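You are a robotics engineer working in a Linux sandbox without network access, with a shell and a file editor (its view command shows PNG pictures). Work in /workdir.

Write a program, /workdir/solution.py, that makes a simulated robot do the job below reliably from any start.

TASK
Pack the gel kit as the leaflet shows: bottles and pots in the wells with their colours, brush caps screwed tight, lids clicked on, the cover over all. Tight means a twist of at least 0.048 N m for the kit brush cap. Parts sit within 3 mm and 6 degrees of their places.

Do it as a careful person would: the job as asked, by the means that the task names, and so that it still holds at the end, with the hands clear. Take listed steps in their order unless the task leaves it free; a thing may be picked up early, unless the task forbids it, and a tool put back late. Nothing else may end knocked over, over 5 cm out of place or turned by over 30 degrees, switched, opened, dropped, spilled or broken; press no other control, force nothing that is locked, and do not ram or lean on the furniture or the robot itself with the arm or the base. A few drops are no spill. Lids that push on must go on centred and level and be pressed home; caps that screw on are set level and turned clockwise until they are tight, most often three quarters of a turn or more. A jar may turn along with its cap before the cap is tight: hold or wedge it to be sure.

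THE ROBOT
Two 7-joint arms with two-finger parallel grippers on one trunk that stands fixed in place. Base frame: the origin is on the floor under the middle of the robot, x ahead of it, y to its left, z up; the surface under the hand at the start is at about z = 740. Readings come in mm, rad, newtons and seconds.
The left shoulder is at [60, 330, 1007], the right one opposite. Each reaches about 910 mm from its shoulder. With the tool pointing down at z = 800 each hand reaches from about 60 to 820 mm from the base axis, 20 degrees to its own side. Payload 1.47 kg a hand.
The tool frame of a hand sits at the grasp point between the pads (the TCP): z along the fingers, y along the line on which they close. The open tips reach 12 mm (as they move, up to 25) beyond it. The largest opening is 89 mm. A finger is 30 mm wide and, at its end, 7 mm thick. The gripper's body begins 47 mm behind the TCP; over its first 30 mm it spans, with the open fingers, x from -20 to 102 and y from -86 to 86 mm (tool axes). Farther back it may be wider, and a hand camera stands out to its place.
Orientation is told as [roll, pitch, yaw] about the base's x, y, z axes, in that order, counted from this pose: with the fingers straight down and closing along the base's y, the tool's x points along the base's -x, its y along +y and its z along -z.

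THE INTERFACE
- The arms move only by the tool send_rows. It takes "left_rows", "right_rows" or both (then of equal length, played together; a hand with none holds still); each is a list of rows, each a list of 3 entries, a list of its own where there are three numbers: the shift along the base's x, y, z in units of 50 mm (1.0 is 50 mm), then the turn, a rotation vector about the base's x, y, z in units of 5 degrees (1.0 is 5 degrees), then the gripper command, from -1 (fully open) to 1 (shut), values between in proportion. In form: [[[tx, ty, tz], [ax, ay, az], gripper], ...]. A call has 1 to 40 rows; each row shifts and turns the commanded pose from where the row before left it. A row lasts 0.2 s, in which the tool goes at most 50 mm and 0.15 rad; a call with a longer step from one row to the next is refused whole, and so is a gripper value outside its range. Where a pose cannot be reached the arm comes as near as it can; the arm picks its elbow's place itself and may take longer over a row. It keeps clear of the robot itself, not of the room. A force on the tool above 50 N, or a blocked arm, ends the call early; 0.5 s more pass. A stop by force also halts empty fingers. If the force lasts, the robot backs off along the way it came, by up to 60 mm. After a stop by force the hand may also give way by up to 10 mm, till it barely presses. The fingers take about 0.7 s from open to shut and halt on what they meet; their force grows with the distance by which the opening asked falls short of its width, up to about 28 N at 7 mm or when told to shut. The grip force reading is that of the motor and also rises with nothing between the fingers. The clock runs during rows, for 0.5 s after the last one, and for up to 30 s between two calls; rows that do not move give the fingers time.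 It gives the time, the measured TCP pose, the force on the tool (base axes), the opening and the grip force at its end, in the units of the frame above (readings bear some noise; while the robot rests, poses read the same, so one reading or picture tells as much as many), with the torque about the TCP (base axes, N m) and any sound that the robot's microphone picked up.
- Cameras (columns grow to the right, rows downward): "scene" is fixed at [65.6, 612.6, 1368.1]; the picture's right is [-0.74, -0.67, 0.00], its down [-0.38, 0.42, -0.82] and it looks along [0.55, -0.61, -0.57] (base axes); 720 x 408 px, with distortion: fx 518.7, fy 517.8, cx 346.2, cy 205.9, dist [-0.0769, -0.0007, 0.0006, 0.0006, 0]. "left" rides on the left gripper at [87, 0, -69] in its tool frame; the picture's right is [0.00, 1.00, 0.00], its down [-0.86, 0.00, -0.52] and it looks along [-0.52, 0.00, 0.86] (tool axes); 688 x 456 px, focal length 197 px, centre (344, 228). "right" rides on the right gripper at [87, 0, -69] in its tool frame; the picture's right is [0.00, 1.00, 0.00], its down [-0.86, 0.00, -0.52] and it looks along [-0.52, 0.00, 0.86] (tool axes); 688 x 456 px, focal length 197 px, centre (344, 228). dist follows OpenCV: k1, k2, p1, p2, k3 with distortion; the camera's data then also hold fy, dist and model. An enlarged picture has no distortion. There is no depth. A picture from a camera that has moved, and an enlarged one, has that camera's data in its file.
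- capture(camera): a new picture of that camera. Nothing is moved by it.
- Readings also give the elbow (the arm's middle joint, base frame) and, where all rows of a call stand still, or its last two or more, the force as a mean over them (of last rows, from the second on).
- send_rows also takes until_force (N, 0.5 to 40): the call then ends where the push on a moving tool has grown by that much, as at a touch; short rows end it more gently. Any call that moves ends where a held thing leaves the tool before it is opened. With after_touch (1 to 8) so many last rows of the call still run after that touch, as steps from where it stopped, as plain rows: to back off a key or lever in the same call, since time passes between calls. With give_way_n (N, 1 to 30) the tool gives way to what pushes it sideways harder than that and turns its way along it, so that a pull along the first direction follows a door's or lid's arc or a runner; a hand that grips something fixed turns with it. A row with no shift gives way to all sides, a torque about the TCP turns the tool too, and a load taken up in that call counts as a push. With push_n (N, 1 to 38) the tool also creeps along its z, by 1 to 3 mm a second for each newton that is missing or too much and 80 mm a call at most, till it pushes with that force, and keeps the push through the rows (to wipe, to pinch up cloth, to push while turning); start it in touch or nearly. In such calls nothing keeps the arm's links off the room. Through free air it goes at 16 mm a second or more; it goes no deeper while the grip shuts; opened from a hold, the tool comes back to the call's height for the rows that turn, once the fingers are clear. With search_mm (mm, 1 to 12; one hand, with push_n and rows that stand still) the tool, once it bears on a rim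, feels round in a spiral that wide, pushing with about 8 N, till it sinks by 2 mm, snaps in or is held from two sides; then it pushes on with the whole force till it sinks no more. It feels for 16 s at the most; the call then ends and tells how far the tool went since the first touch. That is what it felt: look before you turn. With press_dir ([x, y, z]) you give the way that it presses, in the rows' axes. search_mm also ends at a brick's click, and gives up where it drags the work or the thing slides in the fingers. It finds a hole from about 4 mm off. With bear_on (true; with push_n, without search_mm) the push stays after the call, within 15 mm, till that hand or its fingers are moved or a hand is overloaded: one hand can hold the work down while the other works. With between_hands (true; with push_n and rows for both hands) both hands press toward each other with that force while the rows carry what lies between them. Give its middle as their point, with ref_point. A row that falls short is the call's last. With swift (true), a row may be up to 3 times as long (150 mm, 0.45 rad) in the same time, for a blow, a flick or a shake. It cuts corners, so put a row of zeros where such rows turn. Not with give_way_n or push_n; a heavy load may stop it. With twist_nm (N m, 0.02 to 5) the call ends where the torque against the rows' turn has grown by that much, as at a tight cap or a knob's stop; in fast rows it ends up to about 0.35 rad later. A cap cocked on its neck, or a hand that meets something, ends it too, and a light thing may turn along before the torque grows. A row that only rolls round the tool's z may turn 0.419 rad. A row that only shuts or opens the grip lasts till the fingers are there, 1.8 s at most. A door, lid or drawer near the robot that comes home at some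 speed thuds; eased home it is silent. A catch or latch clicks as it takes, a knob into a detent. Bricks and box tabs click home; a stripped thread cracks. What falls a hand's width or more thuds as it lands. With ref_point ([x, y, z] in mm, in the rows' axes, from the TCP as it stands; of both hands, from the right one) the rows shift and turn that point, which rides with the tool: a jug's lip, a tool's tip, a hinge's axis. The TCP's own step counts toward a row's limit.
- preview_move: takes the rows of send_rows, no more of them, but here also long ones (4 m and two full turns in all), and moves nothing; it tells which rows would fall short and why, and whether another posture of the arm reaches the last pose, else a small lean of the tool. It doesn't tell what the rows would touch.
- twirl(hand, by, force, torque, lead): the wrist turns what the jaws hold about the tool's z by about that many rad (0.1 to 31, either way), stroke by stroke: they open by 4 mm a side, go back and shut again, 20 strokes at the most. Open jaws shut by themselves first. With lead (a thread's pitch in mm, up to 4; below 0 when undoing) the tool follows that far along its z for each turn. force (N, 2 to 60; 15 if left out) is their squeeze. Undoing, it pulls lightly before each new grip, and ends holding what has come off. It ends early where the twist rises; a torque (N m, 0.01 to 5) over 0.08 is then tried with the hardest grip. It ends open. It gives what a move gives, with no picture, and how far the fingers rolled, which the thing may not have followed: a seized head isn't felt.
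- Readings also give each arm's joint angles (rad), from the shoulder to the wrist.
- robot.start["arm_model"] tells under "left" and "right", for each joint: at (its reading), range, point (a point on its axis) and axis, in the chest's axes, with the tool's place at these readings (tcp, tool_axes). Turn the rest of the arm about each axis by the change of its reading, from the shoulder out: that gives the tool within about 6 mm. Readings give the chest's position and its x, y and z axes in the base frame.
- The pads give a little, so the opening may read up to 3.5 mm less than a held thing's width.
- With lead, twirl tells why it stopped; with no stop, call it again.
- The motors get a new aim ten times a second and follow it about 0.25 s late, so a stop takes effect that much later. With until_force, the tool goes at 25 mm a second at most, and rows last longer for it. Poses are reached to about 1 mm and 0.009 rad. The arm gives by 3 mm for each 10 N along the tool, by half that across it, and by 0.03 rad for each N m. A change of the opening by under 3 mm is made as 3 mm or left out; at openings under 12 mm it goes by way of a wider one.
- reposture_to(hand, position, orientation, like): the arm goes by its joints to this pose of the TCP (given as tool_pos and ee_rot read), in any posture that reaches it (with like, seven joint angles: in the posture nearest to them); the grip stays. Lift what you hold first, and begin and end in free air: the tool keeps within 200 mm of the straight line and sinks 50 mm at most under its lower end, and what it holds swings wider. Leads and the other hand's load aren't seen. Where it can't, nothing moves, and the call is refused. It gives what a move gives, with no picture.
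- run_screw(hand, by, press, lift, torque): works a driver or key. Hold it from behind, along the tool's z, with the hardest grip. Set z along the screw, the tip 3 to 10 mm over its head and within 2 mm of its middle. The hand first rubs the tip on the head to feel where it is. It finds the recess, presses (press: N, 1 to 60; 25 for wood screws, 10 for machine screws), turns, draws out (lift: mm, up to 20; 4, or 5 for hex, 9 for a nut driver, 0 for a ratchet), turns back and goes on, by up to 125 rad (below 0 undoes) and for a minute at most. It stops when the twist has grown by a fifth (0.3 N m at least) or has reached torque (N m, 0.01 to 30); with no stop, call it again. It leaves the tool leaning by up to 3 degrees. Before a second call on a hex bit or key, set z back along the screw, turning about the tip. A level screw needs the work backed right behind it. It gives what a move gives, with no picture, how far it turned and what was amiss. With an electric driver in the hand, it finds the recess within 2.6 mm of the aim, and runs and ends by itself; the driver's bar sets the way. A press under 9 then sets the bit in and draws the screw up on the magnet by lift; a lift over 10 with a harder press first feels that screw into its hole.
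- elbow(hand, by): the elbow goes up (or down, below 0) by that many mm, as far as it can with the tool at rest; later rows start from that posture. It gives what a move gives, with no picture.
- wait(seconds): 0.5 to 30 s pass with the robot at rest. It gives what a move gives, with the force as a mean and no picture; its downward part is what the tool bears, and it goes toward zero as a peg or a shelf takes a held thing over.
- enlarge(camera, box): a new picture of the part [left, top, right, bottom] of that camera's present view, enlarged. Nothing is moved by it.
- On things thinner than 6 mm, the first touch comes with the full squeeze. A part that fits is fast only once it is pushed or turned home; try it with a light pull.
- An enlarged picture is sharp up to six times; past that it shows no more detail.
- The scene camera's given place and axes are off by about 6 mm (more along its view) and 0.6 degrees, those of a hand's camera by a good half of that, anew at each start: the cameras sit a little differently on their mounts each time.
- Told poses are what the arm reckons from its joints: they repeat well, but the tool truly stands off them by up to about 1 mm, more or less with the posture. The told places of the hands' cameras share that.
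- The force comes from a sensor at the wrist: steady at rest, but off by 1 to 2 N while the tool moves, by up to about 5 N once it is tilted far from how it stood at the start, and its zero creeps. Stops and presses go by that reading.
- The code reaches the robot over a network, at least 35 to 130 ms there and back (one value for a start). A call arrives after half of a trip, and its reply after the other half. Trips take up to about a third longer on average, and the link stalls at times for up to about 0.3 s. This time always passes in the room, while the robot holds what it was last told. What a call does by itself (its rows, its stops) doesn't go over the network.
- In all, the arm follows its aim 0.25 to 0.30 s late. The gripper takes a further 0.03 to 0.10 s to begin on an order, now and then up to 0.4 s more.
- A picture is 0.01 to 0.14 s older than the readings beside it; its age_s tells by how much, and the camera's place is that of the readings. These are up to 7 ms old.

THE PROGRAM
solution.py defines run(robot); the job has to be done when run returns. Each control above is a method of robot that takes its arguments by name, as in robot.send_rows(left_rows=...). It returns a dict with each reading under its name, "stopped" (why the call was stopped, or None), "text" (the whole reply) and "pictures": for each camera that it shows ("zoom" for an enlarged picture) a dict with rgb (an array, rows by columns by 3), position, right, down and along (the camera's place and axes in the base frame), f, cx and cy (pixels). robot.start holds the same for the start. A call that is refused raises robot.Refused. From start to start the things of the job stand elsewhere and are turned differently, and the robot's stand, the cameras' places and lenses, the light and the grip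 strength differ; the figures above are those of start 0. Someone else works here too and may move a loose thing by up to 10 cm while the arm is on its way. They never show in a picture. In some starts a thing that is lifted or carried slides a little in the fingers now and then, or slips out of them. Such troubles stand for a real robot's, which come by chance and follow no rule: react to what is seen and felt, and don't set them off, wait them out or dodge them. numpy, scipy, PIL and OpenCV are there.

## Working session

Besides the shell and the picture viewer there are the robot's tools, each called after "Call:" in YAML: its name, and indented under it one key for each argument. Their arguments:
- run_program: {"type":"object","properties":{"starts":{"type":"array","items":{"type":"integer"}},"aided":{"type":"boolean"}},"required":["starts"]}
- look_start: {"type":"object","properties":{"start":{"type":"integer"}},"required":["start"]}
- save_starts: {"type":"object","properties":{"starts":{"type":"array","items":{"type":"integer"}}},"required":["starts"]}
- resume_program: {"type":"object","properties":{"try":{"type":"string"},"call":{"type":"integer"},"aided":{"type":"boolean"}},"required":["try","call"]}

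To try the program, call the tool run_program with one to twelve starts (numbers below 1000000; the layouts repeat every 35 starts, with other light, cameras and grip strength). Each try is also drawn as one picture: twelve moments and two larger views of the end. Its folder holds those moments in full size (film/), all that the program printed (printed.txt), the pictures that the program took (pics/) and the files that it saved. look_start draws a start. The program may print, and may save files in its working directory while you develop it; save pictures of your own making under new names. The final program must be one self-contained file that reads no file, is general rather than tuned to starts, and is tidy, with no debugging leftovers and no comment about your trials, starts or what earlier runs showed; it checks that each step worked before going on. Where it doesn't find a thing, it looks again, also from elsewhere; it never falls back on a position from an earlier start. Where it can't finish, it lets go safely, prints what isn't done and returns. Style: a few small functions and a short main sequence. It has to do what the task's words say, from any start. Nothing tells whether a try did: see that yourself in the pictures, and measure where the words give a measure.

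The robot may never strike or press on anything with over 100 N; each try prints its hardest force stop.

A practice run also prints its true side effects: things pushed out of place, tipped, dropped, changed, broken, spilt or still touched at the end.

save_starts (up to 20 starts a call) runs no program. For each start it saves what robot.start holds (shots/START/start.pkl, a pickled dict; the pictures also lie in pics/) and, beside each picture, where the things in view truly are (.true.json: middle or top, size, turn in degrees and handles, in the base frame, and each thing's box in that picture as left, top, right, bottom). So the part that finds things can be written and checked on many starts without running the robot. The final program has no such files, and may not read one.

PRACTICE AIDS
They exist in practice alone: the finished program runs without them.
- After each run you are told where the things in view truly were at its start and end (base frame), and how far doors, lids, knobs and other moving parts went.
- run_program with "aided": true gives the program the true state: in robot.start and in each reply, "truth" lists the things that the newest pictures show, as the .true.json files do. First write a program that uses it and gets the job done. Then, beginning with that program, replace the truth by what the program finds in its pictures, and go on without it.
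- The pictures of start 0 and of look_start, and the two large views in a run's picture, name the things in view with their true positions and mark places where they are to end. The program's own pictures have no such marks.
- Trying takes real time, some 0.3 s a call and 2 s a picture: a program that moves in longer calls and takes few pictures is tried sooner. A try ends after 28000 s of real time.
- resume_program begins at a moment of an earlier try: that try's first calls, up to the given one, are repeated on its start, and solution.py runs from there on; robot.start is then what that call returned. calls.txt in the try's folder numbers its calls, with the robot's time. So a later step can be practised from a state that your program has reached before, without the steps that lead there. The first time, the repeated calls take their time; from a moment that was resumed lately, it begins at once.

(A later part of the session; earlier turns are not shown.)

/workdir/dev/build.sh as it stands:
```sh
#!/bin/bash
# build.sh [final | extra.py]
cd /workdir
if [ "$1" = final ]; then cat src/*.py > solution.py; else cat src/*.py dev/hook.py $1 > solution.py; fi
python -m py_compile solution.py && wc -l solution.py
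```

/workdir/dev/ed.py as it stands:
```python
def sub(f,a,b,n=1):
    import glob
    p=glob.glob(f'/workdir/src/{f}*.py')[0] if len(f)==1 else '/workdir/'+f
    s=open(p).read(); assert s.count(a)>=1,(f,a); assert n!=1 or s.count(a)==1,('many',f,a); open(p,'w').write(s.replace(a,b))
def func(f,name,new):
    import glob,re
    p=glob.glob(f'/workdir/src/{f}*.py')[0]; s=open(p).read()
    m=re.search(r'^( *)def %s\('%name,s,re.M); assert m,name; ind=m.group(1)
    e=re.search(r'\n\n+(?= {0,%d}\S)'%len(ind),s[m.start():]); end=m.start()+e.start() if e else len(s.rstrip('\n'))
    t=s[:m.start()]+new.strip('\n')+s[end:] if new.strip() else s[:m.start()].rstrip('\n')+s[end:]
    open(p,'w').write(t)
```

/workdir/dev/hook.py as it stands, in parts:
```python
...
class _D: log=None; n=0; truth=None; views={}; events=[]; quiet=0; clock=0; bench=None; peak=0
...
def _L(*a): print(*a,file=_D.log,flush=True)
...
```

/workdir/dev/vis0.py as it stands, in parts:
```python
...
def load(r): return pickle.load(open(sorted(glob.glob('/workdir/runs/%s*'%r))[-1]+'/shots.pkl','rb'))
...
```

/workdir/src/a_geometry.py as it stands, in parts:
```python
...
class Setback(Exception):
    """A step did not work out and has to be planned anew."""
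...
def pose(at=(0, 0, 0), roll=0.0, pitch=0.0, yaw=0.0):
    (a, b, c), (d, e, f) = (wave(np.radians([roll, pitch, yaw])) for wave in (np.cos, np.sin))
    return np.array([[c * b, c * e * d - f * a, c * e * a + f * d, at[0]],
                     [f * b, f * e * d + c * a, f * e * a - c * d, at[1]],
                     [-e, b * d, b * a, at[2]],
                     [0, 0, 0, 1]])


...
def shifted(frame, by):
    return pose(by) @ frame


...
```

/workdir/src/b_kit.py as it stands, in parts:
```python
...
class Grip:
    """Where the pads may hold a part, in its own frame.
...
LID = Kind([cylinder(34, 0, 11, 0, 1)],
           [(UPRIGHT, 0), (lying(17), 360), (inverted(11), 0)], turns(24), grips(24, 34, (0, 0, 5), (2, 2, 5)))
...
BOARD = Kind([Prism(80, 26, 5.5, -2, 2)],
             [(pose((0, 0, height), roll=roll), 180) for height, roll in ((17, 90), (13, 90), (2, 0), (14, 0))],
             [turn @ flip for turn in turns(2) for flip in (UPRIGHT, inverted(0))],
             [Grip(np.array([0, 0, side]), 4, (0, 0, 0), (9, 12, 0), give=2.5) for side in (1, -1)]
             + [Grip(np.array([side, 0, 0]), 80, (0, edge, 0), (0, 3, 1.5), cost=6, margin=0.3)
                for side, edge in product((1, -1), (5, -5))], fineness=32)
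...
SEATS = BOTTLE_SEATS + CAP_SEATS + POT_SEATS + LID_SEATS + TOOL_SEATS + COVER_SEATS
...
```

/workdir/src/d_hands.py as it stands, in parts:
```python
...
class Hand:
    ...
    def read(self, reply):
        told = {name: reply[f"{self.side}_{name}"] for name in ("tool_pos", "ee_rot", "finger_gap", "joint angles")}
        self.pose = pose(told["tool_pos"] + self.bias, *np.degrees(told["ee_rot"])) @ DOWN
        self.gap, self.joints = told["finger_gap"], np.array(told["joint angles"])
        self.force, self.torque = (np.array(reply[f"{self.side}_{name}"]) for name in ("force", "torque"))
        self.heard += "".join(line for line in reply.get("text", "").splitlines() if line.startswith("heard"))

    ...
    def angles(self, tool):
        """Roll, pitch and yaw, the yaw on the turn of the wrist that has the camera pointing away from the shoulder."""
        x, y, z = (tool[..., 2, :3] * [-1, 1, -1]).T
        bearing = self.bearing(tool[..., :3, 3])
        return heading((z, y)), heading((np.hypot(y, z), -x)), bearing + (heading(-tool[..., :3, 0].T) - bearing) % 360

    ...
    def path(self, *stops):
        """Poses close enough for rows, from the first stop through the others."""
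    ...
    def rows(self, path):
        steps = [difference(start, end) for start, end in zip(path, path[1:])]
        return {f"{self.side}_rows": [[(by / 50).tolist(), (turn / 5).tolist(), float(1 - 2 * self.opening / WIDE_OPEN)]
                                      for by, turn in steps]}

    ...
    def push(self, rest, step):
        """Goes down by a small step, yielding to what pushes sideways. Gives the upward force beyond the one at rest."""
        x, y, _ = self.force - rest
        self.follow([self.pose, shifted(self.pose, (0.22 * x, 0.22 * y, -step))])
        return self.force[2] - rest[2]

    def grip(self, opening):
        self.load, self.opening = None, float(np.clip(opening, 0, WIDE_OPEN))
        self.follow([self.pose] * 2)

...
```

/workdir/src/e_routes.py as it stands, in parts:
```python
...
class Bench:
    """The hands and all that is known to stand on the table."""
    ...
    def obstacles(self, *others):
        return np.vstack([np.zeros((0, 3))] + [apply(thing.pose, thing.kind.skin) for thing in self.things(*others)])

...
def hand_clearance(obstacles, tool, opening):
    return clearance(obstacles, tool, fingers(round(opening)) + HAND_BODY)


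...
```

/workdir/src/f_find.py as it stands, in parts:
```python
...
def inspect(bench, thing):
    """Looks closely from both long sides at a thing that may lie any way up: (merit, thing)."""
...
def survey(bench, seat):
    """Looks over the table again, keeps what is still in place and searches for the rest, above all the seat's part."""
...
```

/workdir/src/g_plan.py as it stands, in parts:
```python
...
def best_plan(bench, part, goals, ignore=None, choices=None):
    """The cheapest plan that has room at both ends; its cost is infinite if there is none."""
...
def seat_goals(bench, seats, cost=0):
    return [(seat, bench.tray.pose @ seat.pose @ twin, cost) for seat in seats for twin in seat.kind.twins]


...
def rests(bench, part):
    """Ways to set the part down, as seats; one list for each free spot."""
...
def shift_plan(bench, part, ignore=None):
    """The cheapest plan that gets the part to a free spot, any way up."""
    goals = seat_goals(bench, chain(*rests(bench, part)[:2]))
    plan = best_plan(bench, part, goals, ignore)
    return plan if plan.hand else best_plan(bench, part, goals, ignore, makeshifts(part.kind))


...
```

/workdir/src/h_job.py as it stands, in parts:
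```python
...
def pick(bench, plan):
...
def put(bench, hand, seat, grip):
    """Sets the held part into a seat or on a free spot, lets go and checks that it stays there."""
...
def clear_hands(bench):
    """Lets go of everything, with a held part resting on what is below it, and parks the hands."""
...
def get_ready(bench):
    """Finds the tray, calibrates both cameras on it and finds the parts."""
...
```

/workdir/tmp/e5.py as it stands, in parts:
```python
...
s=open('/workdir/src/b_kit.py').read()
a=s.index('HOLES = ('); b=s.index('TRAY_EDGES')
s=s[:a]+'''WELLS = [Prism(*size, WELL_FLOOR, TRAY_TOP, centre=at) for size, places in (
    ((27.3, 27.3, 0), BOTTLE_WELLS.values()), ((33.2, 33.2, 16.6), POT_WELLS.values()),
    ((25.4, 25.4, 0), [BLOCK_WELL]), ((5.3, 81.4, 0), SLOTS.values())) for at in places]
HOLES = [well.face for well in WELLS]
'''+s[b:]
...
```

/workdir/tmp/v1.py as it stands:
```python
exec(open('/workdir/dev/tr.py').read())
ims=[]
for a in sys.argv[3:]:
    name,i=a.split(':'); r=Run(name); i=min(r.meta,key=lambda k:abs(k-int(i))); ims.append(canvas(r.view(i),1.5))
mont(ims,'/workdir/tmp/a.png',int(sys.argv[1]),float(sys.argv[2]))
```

```bash
cd /workdir; python - <<'E'
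import sys; sys.path.insert(0,'dev')
from ed import sub
sub('b',"[Grip(np.array([side, 0, 0]), 80, (0, edge, 0), (0, 3, 1.5), cost=6, margin=0.3)","[Grip(np.array([side, 0, 0]), 78, (0, edge, 0), (0, 3, 1.5), cost=6, margin=0.6, give=6.5)")
E
cat > tmp/x22.py <<'E'
_VAR=[None]; _ins=insert
def insert(hand,seat):
    v=_VAR[0]
    if v is None: return _ins(hand,seat)
    _ins(hand,seat); hand.push(hand.force,-1.5)
    way=-hand.load.pose[:3,2]*[1,1,0]; start=hand.pose
    lead,steps=v; path=[shifted(start,way*d) for d in np.cumsum([0,*steps])]
    room=min(hand_clearance(_D.bench.obstacles(hand.load),t,46) for t in path); _L('LANE',room)
    if room<1: _VAR[0]=None; return
    hand.load=None
    closed=hand.rows(path); hand.opening=52; rows=hand.rows(path); key=f'{hand.side}_rows'; rows[key][:lead]=closed[key][:lead]
    hand.read(hand.robot.send_rows(**rows)); raise Setback('tipped')
def _main(robot):
    bench=Bench(robot); get_ready(bench); res=[]
    def move(part,test):
        goals=seat_goals(bench,[r for r in chain(*rests(bench,part)) if test(r.pose)]); plan=best_plan(bench,part,goals)
        if not plan.hand: plan=shift_plan(bench,part); _VAR[0]=None
        try:
            pick(bench,plan); put(bench,plan.hand,plan.seat,plan.grip); return plan,True
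        except Setback as e:
            _L('FAILED',e); clear_hands(bench); bench.parts.remove(part); v=_VAR[0]
            for d in ((20+sum(v[1][:v[0]])*0.8,)*1+(20,75,110) if v else (0,)):
                part.pose=shifted(plan.goal,-plan.goal[:3,2]*[1,1,0]*d)
                m,t=inspect(bench,part)
                if m>0.2: break
            if m<0.2:
                survey(bench,[s for s in SEATS if s.sort==part.sort][0]); t=min((p for p in bench.parts if p.kind is part.kind),key=lambda p:norm(p.middle-part.middle)); bench.parts.remove(t)
            part.pose=t.pose; bench.parts.append(part); return plan,False
    board=[p for p in bench.parts if p.kind is BOARD][0]
    for i in range(5):
        flat=abs(board.pose[2,2])>0.9; plan,ok=move(board,(lambda T:abs(T[2,2])<0.1) if flat else (lambda T:abs(T[2,2])>0.9))
        res.append('%s w%.0f %s'%('flat' if flat else 'edge',plan.grip.width,ok)); _L('RESULT',res[-1])
    print(res); res=[]
    lid=min((p for p in bench.parts if p.kind is LID),key=lambda p:norm(p.middle-[550,-250,740]))
    V=[(1,[25,45,20]),(2,[15,35,45,10]),(1,[45,45]),(2,[10,25,35,20])]
    for i in range(16):
        if lid.pose[2,2]>0.5: _VAR[0]=None; move(lid,lambda T:abs(T[2,2])<0.1)
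        _VAR[0]=V[i%4]; z=lid.pose[2,2]; plan,ok=move(lid,lambda T:abs(T[2,2])<0.1)
        res.append('%s p%.0f %+.0f>%+.0f d%.0f'%(i%4 if _VAR[0] else 'x',plan.hand.angles(plan.goal@inv(plan.hold))[1],z,lid.pose[2,2],norm((lid.middle-plan.goal[:3,3])[:2]))); _L('RESULT',res[-1])
    print(res)
E
dev/build.sh tmp/x22.py
```

```text
1734 solution.py
```

Call:
run_program:
  starts: [14,15]
  aided: true

```text
start 14: the program ran to its end; ended at 514 s after 288 calls; force stops 0; side effects: gk board on the floor; gk board on the floor; picture: runs/027_start14/film.png
truly, at the start (base frame, mm): red kit bottle middle [523.0, 394.0, 760.0], turned -8.0 degrees; pink kit bottle middle [390.0, 359.0, 760.0], turned -61.0 degrees; purple kit bottle middle [511.0, 219.0, 760.0], turned 159.0 degrees; teal kit bottle middle [366.0, 249.0, 760.0], turned -73.0 degrees; gold glitter pot middle [513.0, -245.0, 755.0], turned -154.0 degrees; silver glitter pot middle [719.0, 13.0, 755.0], turned -173.0 degrees; blue glitter pot middle [570.0, -149.0, 755.0], turned -39.0 degrees; buffing block middle [504.0, -92.0, 768.0], turned 143.0 degrees; mini emery board middle [440.0, 139.0, 757.0], turned -95.0 degrees; mini emery board middle [430.0, 35.0, 757.0], turned -95.0 degrees; clear kit cover middle [633.0, 320.0, 786.0], turned -85.0 degrees; kit brush cap middle [718.0, -102.0, 749.0], turned 174.0 degrees; kit brush cap middle [706.0, 111.0, 749.0], turned 136.0 degrees; kit brush cap middle [443.0, -193.0, 749.0], turned 107.0 degrees; kit brush cap middle [411.0, -395.0, 749.0], turned 148.0 degrees; pot lid middle [512.0, -378.0, 745.0], turned -58.0 degrees
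truly, at the end (base frame, mm): red kit bottle middle [523.0, 394.0, 760.0], turned -8.0 degrees; pink kit bottle middle [390.0, 359.0, 760.0], turned -61.0 degrees; purple kit bottle middle [511.0, 219.0, 760.0], turned 159.0 degrees; teal kit bottle middle [366.0, 249.0, 760.0], turned -73.0 degrees; gold glitter pot middle [513.0, -245.0, 755.0], turned -154.0 degrees; silver glitter pot middle [719.0, 13.0, 755.0], turned -173.0 degrees; blue glitter pot middle [570.0, -149.0, 755.0], turned -39.0 degrees; buffing block middle [504.0, -92.0, 768.0], turned 143.0 degrees; mini emery board middle [332.0, 219.0, 2.0], turned -19.0 degrees; mini emery board middle [406.0, 103.0, 2.0], turned 152.0 degrees; clear kit cover middle [633.0, 320.0, 786.0], turned -85.0 degrees; kit brush cap middle [718.0, -102.0, 749.0], turned 174.0 degrees; kit brush cap middle [706.0, 111.0, 749.0], turned 136.0 degrees; kit brush cap middle [443.0, -193.0, 749.0], turned 107.0 degrees; kit brush cap middle [411.0, -395.0, 749.0], turned 148.0 degrees; pot lid middle [512.0, -378.0, 745.0], turned -58.0 degrees
olution.py", line 1725, in _main
    flat=abs(board.pose[2,2])>0.9; plan,ok=move(board,(lambda T:abs(T[2,2])<0.1) if flat else (lambda T:abs(T[2,2])>0.9))
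                                           ~~~~^^^^^^^^^^^^^^^^^^^^^^^^^^^^^^^^^^^^^^^^^^^^^^^^^^^^^^^^^^^^^^^^^^^^^^^^^^
  File "solution.py", line 1721, in move
    survey(bench,[s for s in SEATS if s.sort==part.sort][0]); t=min((p for p in bench.parts if p.kind is part.kind),key=lambda p:norm(p.middle-part.middle)); bench.parts.remove(t)
                                                                ~~~^^^^^^^^^^^^^^^^^^^^^^^^^^^^^^^^^^^^^^^^^^^^^^^^^^^^^^^^^^^^^^^^^^^^^^^^^^^^^^^^^^^^^^^^^
ValueError: min() iterable argument is empty

clock 514 wall 714 cpu 332 calls 288

start 15: the program ran to its end; ended at 1297 s after 764 calls; force stops 0; side effects: none; picture: runs/027_start15/film.png
truly, at the start (base frame, mm): red kit bottle middle [522.0, 260.0, 760.0], turned -3.0 degrees; pink kit bottle middle [494.0, 152.0, 760.0], turned 6.0 degrees; purple kit bottle middle [639.0, 379.0, 760.0], turned 129.0 degrees; teal kit bottle middle [421.0, 151.0, 760.0], turned -60.0 degrees; gold glitter pot middle [522.0, -311.0, 755.0], turned 62.0 degrees; silver glitter pot middle [539.0, -441.0, 755.0], turned -123.0 degrees; blue glitter pot middle [544.0, -198.0, 755.0], turned -110.0 degrees; buffing block middle [360.0, -166.0, 768.0], turned 126.0 degrees; mini emery board middle [440.0, 22.0, 757.0], turned -94.0 degrees; mini emery board middle [432.0, -81.0, 757.0], turned -94.0 degrees; clear kit cover middle [659.0, 228.0, 786.0], turned 74.0 degrees; kit brush cap middle [856.0, -366.0, 749.0], turned 55.0 degrees; kit brush cap middle [583.0, -258.0, 749.0], turned -113.0 degrees; kit brush cap middle [417.0, -302.0, 749.0], turned 84.0 degrees; kit brush cap middle [476.0, -487.0, 749.0], turned -159.0 degrees; pot lid middle [467.0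, -184.0, 745.0], turned -53.0 degrees
truly, at the end (base frame, mm): red kit bottle middle [522.0, 260.0, 760.0], turned -3.0 degrees; pink kit bottle middle [494.0, 152.0, 760.0], turned 6.0 degrees; purple kit bottle middle [639.0, 379.0, 760.0], turned 129.0 degrees; teal kit bottle middle [421.0, 151.0, 760.0], turned -60.0 degrees; gold glitter pot middle [522.0, -311.0, 755.0], turned 62.0 degrees; silver glitter pot middle [539.0, -441.0, 755.0], turned -123.0 degrees; blue glitter pot middle [544.0, -198.0, 755.0], turned -110.0 degrees; buffing block middle [360.0, -166.0, 768.0], turned 126.0 degrees; mini emery board middle [144.0, -120.0, 48.0], turned -154.0 degrees; mini emery board middle [400.0, -398.0, 742.0], turned -30.0 degrees; clear kit cover middle [659.0, 228.0, 786.0], turned 74.0 degrees; kit brush cap middle [856.0, -366.0, 749.0], turned 55.0 degrees; kit brush cap middle [583.0, -258.0, 749.0], turned -113.0 degrees; kit brush cap middle [417.0, -302.0, 749.0], turned 84.0 degrees; kit brush cap middle [476.0, -487.0, 749.0], turned -159.0 degrees; pot lid middle [427.0, -229.0, 745.0], turned -111.0 degrees
['edge w78 True', 'edge w78 True', 'flat w78 False', 'edge w78 True', 'edge w78 True']
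['x p-35 -1>-1 d29', 'x p-30 -1>-1 d28', 'x p-30 -1>-1 d30', 'x p-30 -1>-1 d28', 'x p-30 -1>-1 d31', 'x p-35 -1>-1 d28', 'x p-30 -1>-1 d27', 'x p-30 -1>-1 d26', 'x p-30 -1>-1 d29', 'x p-35 -1>-1 d28', 'x p-35 -1>-1 d28', 'x p-30 -1>-1 d32', 'x p-35 -1>-1 d28', 'x p-30 -1>-1 d33', 'x p-30 -1>-1 d29', 'x p-35 -1>-1 d28']
clock 1297 wall 1681 cpu 390 calls 764
```

```bash
cd /workdir; grep -n "FAILED\|RESULT\|LANE" runs/027_start14/log.txt | head; grep -n "FAILED\|RESULT\|LANE" runs/027_start15/log.txt | head -16; awk '/^pick/{p=1} p' runs/027_start14/log.txt | grep -v "^    0\.\|^    [01]" | cut -c1-230 | head -50
```

```text
105:FAILED a part is not where it was seen
177:RESULT edge w78 False
208:FAILED a part is not where it was seen
103:RESULT edge w78 True
131:RESULT edge w78 True
161:FAILED a part is not where it was seen
234:RESULT flat w78 False
263:RESULT edge w78 True
292:RESULT edge w78 True
322:FAILED a part is not where it was seen
355:LANE -10.148837125377156
362:FAILED a part is not where it was seen
371:RESULT x p-35 -1>-1 d29
396:LANE -6.779876860192417
403:FAILED a part is not where it was seen
412:RESULT x p-30 -1>-1 d28
437:LANE -7.0724905822007855
444:FAILED a part is not where it was seen
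453:RESULT x p-30 -1>-1 d30
pick 
  #68 t107 r 8 (299.3 -450.6 1019.8) (-0.1 20.0 179.8) F (0.1 -0.2 0.4) T (0.030 0.040 0.020) gap 88.9 q (-0 65 -27)
  #70 t112 l 21 (431.0 33.6 823.9) (-0.1 0.2 176.0) F (-0.5 0.0 0.4) T (-0.010 -0.060 -0.010) gap 88.9 q (-4 41 38)
  #71 t113 l 1 (430.8 33.7 823.8) (-0.1 0.2 176.0) F (-0.5 -0.1 0.3) T (0.020 -0.070 -0.010) gap 88.9 q (-4 40 38)
  #72 view l (431.37 33.47 823.91) (-0.0 0.1 176.0) bend 0.65 slack 245
refind board 0.38 moved (-0.47 0.08 0.00) (0.0 -0.0 -0.6) 0.1s
confirm rose board (430.5 34.1 757.0) y-4.9 t90.0 | truth mini emery board err (0.5 -0.9 0.0) yaw -95.0 tilt 0
  #73 t114 l 1 (430.0 35.0 823.9) (0.2 -0.2 175.0) F (-0.1 -0.3 0.3) T (0.050 -0.020 -0.010) gap 88.9 q (-3 41 36)
  #74 t117 l 14 u (429.5 34.4 768.9) (0.2 -0.2 175.0) F (-0.4 0.1 0.3) T (-0.030 -0.040 0.010) gap 88.9 q (-6 32 38)
  #75 t118 l 1 (430.7 35.8 771.4) (-0.1 -0.1 175.2) F (-0.4 3.6 6.5) T (0.140 -0.010 0.020) gap 73.4 q (-6 33 38)
  #76 t119 l 2 (429.8 34.6 823.4) (-0.1 -0.2 175.0) F (-0.2 0.3 0.2) T (-0.040 -0.020 -0.010) gap 72.7 q (-4 41 36)
put 
  #78 t122 l 11 (323.7 125.3 782.7) (0.0 0.2 150.0) F (-0.2 -0.1 0.1) T (0.020 -0.020 -0.010) gap 72.7 q (1 26 7)
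  #79 view l (324.54 125.10 783.03) (0.0 0.3 150.0) bend 0.43 slack 390
adjust board 0.18 moved (0.13 -0.02 -0.13) (-0.0 -0.0 -0.0)
adjust board 0.49 moved (-0.01 -0.05 -0.02) (-0.1 -0.1 0.0)
check_hold SLID (2.07 0.05 13.70) at (326.4 124.0 769.3) y-30.0 t89.6 | truth mini emery board err (1.4 -1.0 1.3) yaw -120.0 tilt 0
  #80 t124 l 1 (323.2 126.2 773.2) (0.2 -0.4 150.1) F (0.1 -0.3 0.3) T (0.050 0.000 -0.010) gap 72.7 q (1 25 7)
insert 
  #81 t126 l 15 u (323.3 125.9 768.0) (0.2 -0.4 150.1) F (-0.3 0.2 0.9) T (-0.010 -0.050 -0.010) gap 72.7 q (1 23 7) stopped in row 7 (left hand): touch
  #82 t126 l 1 (323.4 125.8 767.9) (0.1 -0.3 150.1) F (-0.7 0.1 3.3) T (0.080 -0.060 0.000) gap 72.7 q (0 23 8)
  #83 t127 l 1 (323.4 125.8 767.9) (0.1 -0.3 150.1) F (-0.6 -0.1 3.1) T (0.060 -0.090 0.000) gap 72.7 q (0 23 8)
  #84 t128 l 1 (323.4 125.8 767.8) (0.1 -0.2 150.0) F (-1.1 -0.5 5.1) T (0.010 -0.100 0.010) gap 73.1 q (0 23 8)
sink gap 1.6 calls 4
  #85 t129 l 1 (323.1 126.1 767.8) (0.1 -0.4 150.1) F (-0.5 0.1 0.6) T (-0.020 -0.080 0.000) gap 87.5 q (0 23 8) heard: thud
  #86 t130 l 2 (322.3 126.6 821.3) (0.1 -0.3 150.0) F (0.1 -0.2 0.6) T (0.040 0.010 -0.030) gap 87.5 q (4 35 5)
  #87 view l (323.05 126.02 821.41) (0.1 -0.3 150.0) bend 0.57 slack 383
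refind board 0.02 moved (-5.73 -3.39 0.00) (0.0 0.0 6.3) 0.1s
!! confirm: a part is not where it was seen
!! put: a part is not where it was seen
FAILED a part is not where it was seen
  #88 t134 l 17 (298.5 449.6 1020.1) (-0.1 20.0 179.8) F (-1.0 -1.1 0.5) T (0.150 -0.120 0.040) gap 87.5 q (-15 67 -14)
  #90 t140 r 25 (235.2 157.2 884.2) (0.1 0.0 -120.2) F (0.2 0.1 0.3) T (0.000 0.040 0.000) gap 88.9 q (-29 58 30)
  #91 view r (235.50 157.85 884.28) (0.2 -0.1 239.8) bend 0.79 slack 189
  #92 t146 r 25 (299.1 -450.8 1019.9) (-0.2 20.0 179.7) F (0.0 -0.1 0.4) T (0.030 0.030 0.010) gap 88.9 q (1 65 -28)
  #94 t150 l 15 (337.7 130.7 881.5) (0.0 -0.1 142.6) F (-0.5 -0.3 0.4) T (0.040 -0.080 -0.010) gap 87.5 q (3 48 -4)
  #95 t151 l 1 (337.6 131.1 881.4) (0.0 0.0 142.6) F (-0.6 -0.1 0.2) T (0.010 -0.080 -0.010) gap 87.5 q (3 48 -4)
  #96 view l (338.43 130.74 881.21) (0.0 -0.1 142.6) bend 0.74 slack 356
adjust ~board 0.53 moved (0.01 0.09 1.06) (-1.2 5.4 0.4)
adjust ~board 0.53 moved (0.01 0.09 1.06) (-1.2 5.4 0.4)
adjust ~board 0.53 moved (0.01 0.09 1.06) (-1.2 5.4 0.4)
adjust ~board 0.53 moved (0.01 0.09 1.06) (-1.2 5.4 0.4)
adjust ~board 0.53 moved (0.01 0.09 1.06) (-1.2 5.4 0.4)
adjust ~board 0.53 moved (0.01 0.09 1.06) (-1.2 5.4 0.4)
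adjust ~board 0.53 moved (0.01 0.09 1.06) (-1.2 5.4 0.4)
adjust ~board 0.53 moved (0.01 0.09 1.06) (-1.2 5.4 0.4)
adjust ~board 0.53 moved (0.01 0.09 1.06) (-1.2 5.4 0.4)
adjust ~board 0.49 moved (0.15 0.15 0.33) (-0.3 0.9 0.3)
adjust ~board 0.49 moved (0.15 0.15 0.33) (-0.3 0.9 0.3)
adjust ~board 0.49 moved (0.15 -0.03 -0.84) (-1.3 0.8 0.4)
```

```bash
cd /workdir; python tmp/v1.py 2 1.0 027_start14:79 027_start14:87 027_start14:91 027_start14:96; grep -n "thud" runs/027_start1*/log.txt | cut -c1-200; grep -n "thud" runs/02[3-6]*/log.txt | cut -c1-200 | head -20
```

```text
runs/027_start14/log.txt:99:  #85 t129 l 1 (323.1 126.1 767.8) (0.1 -0.4 150.1) F (-0.5 0.1 0.6) T (-0.020 -0.080 0.000) gap 87.5 q (0 23 8) heard: thud
runs/027_start14/log.txt:202:  #151 t252 l 1 (323.4 126.2 767.8) (0.2 -0.1 150.0) F (-0.7 -0.1 0.5) T (0.020 -0.100 0.000) gap 87.1 q (1 23 7) heard: thud
runs/027_start15/log.txt:155:  #121 t186 r 1 (334.5 -57.0 766.1) (0.2 -30.2 -120.3) F (1.2 0.1 0.5) T (0.010 0.140 -0.060) gap 86.7 q (53 91 -52) heard: thud
runs/023_start4/log.txt:620:  #532 t920 r 5 (562.6 36.1 892.1) (-0.1 0.0 -164.1) F (-0.4 0.0 0.1) T (-0.020 -0.050 -0.010) gap 34.0 q (37 71 -0) heard: thud
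runs/023_start4/log.txt:1471:  #1196 t2149 r 8 (510.8 -174.3 892.5) (-0.1 -0.1 -169.5) F (0.1 0.2 -0.7) T (-0.070 0.030 -0.010) gap 40.4 q (-2 52 10) heard: thud
runs/023_start5/log.txt:556:  #415 t587 r 11 (451.7 -29.7 892.8) (-0.3 0.0 -134.0) F (0.1 -0.6 0.9) T (0.100 0.030 0.000) gap 34.4 q (35 61 -33) heard: thud
runs/023_start5/log.txt:708:  #548 t790 r 16 (599.7 -208.4 892.0) (0.1 -0.1 -110.8) F (0.7 -0.8 0.4) T (0.140 0.100 0.000) gap 34.4 q (7 57 -61) heard: thud
runs/023_start7/log.txt:502:  #351 t503 r 8 (496.9 133.8 891.5) (0.1 0.3 -160.9) F (0.6 -0.1 -0.5) T (0.010 0.080 0.000) gap 34.1 q (-24 68 41) heard: thud
runs/023_start7/log.txt:614:  #432 t618 r 20 (582.4 103.7 892.9) (0.3 -0.1 -133.8) F (-0.1 -0.1 -0.8) T (0.030 -0.020 0.000) gap 18.5 q (-16 74 0) heard: thud stopped in row 4 (right hand): the held t
runs/023_start7/log.txt:795:  #570 t819 r 11 (528.0 -226.1 892.9) (0.1 -0.2 -179.9) F (0.4 0.1 -0.5) T (-0.020 0.070 0.000) gap 34.1 q (146 -70 -143) heard: thud
runs/023_start7/log.txt:878:  #636 t902 r 9 (552.7 -210.3 893.3) (0.2 13.5 -179.3) F (0.7 0.6 -0.3) T (-0.040 0.100 -0.020) gap 34.3 q (13 34 5) heard: thud
runs/023_start7/log.txt:998:  #752 t1081 r 8 (522.3 -63.3 892.7) (-0.1 32.3 142.6) F (0.6 -0.2 -0.2) T (0.020 0.080 -0.040) gap 34.1 q (-12 40 86) heard: thud
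runs/023_start7/log.txt:1271:  #966 t1390 r 21 (526.2 -243.0 893.1) (-0.2 55.5 -95.0) F (0.2 0.9 -0.1) T (-0.050 0.040 0.000) gap 34.1 q (40 52 -122) heard: thud
runs/024_start12/log.txt:203:  #154 t250 r 1 (490.9 -17.0 874.6) (0.4 70.3 -148.4) F (0.1 0.0 -0.1) T (-0.010 -0.010 0.020) gap 39.5 q (-169 42 170) heard: thud
runs/024_start2/log.txt:89:  #78 t132 r 1 (551.5 -336.9 880.6) (-0.2 70.0 179.0) F (-0.5 1.5 -1.5) T (-0.100 -0.220 -0.250) gap 40.3 q (-1 -75 5) heard: thud
runs/024_start2/log.txt:283:  #217 t333 r 1 (520.8 -232.0 876.1) (0.3 45.0 -164.8) F (-0.3 1.1 -1.6) T (-0.080 -0.210 -0.140) gap 39.5 q (-25 -28 18) heard: thud
runs/024_start2/log.txt:403:  #302 t453 r 1 (628.0 -439.0 855.9) (-0.2 70.0 155.2) F (-0.5 1.8 -0.2) T (-0.120 -0.020 -0.260) gap 42.0 q (-153 46 160) heard: thud
runs/024_start2/log.txt:782:  #586 t875 r 23 (608.7 -311.7 891.4) (-0.1 -1.0 111.6) F (-0.4 0.7 0.1) T (-0.100 -0.050 0.010) gap 25.5 q (-8 57 75) heard: thud stopped in row 14 (right hand): the held 
runs/024_start8/log.txt:237:  #177 t298 r 1 (646.1 -314.2 892.2) (0.6 70.0 -174.8) F (0.4 0.8 0.0) T (-0.050 0.010 -0.130) gap 40.3 q (-12 -63 25) heard: thud
runs/024_start9/log.txt:231:  #179 t274 l 1 (475.5 -45.3 874.2) (-0.6 45.5 139.3) F (-0.1 0.1 0.0) T (0.000 -0.020 0.000) gap 42.1 q (21 -23 -17) heard: thud
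runs/026_start2/log.txt:123:  #104 t161 r 24 (609.1 -444.8 892.1) (0.1 -10.3 136.5) F (-0.2 0.3 0.1) T (-0.040 -0.050 0.000) gap 26.0 q (44 84 4) heard: thud stopped in row 17 (right hand): the held t
runs/026_start2/log.txt:533:  #378 t578 r 27 (628.9 -385.5 892.5) (-0.1 8.3 164.1) F (-0.4 1.0 0.0) T (-0.150 -0.050 -0.020) gap 26.0 q (53 63 -22) heard: thud stopped in row 15 (right hand): the held
```

View /workdir/tmp/a.png

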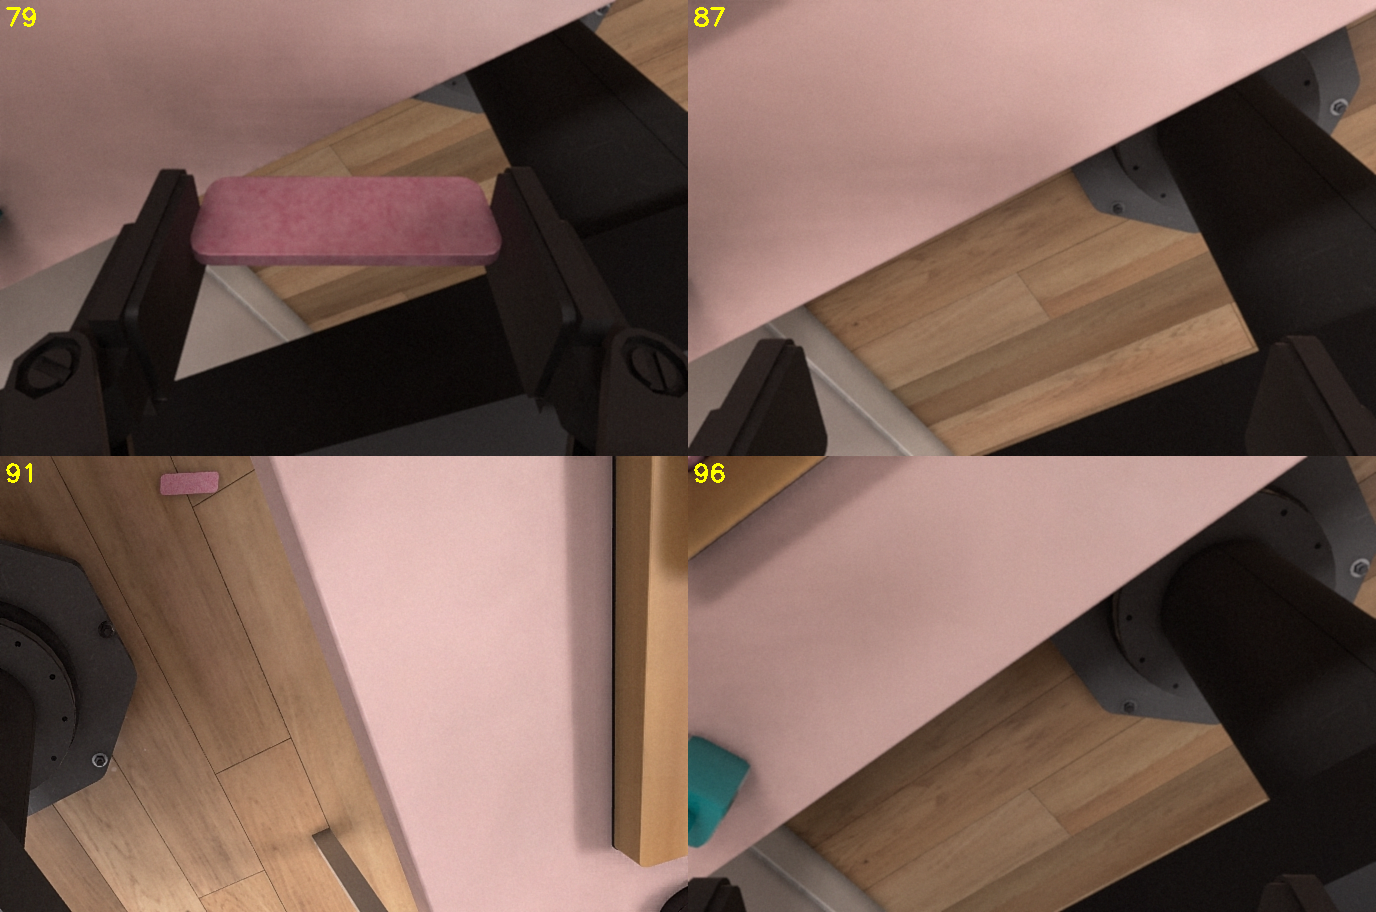

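```bash
cd /workdir; ls shots | wc -l; ls shots | tr '\n' ' '; ls shots/0 shots/0/pics; cat shots/0/pics/000_scene.json | head -c 900; echo; python - <<'E'
import json
t=json.load(open('/workdir/shots/0/pics/000_scene.true.json')); print(type(t)); print(str(t)[:900])
E
```

```text
35
0 1 10 11 12 13 14 15 16 17 18 19 2 20 21 22 23 24 25 26 27 28 29 3 30 31 32 33 34 4 5 6 7 8 9 shots/0:
pics
start.pkl

shots/0/pics:
000_left.json
000_left.png
000_left.true.json
000_right.json
000_right.png
000_right.true.json
000_scene.json
000_scene.png
000_scene.true.json
{"position": [65.6, 612.6, 1368.1], "right": [-0.7438, -0.6684, 0.0], "down": [-0.3806, 0.4236, -0.822], "along": [0.5494, -0.6114, -0.5695], "f": 518.7, "cx": 346.2, "cy": 205.9, "fy": 517.8, "dist": [-0.0769, -0.0007, 0.0006, 0.0006, 0], "model": "radial", "age_s": 0.026}
<class 'dict'>
{'time_s': 0.0, 'things': [{'name': 'red kit bottle', 'centre': [585.0, 329.0, 760.0], 'size': [26.0, 26.0, 40.0], 'yaw': 0.0, 'tilt': 0, 'foot_top_z': [740.0, 780.0], 'box': [224, 312, 247, 341]}, {'name': 'pink kit bottle', 'centre': [539.0, 182.0, 760.0], 'size': [26.0, 26.0, 40.0], 'yaw': -94.0, 'tilt': 0, 'foot_top_z': [740.0, 780.0], 'box': [312, 279, 332, 305]}, {'name': 'purple kit bottle', 'centre': [424.0, 214.0, 760.0], 'size': [26.0, 26.0, 40.0], 'yaw': 140.0, 'tilt': 0, 'foot_top_z': [740.0, 780.0], 'box': [352, 324, 370, 351]}, {'name': 'teal kit bottle', 'centre': [426.0, 274.0, 760.0], 'size': [26.0, 26.0, 40.0], 'yaw': -95.0, 'tilt': 0, 'foot_top_z': [740.0, 780.0], 'box': [321, 346, 344, 376]}, {'name': 'gold glitter pot', 'centre': [680.0, -462.0, 755.0], 'size': [32.0, 32.0, 30.0], 'yaw': -138.0, 'tilt': 0, 'foot_top_z': [740.0, 770.0], 'box': [452, 129, 466, 144]}, {
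```

```bash
cd /workdir; cat > tmp/o1.py <<'E'
import json,cv2,numpy as np
tiles=[]
for s in range(35):
    d=f'shots/{s}/pics/000_scene'; c=json.load(open(d+'.json')); im=cv2.imread(d+'.png')
    xs=np.arange(1200,100,-5.); ys=np.arange(750,-750,-5.)
    P=np.stack(np.meshgrid(xs,ys,indexing='ij'),-1).reshape(-1,2); P=np.c_[P,np.full(len(P),740.)]
    R=np.array([c['right'],c['down'],c['along']]); L=(P-c['position'])@R.T
    px=cv2.projectPoints(L,np.zeros(3),np.zeros(3),np.array([[c['f'],0,c['cx']],[0,c.get('fy',c['f']),c['cy']],[0,0,1]]),np.array(c.get('dist',[0]*5),float))[0].reshape(len(xs),len(ys),2).astype('f4')
    t=cv2.remap(im,px,None,cv2.INTER_LINEAR)
    T=[k for cam in('scene','left','right') for k in json.load(open(f'shots/{s}/pics/000_{cam}.true.json'))['things']]
    for k in T: cv2.circle(t,(int((750-k['centre'][1])/5),int((1200-k['centre'][0])/5)),2,(0,0,255),-1)
    cv2.line(t,(0,180),(300,180),(0,255,0),1)
    cv2.putText(t,str(s),(3,14),0,0.5,(0,255,255),1); tiles.append(t)
tiles.append(tiles[0]*0)
cv2.imwrite('tmp/a.png',np.vstack([np.hstack(tiles[i:i+6]) for i in range(0,36,6)]))
E
python tmp/o1.py
```

```text
(no output)
```

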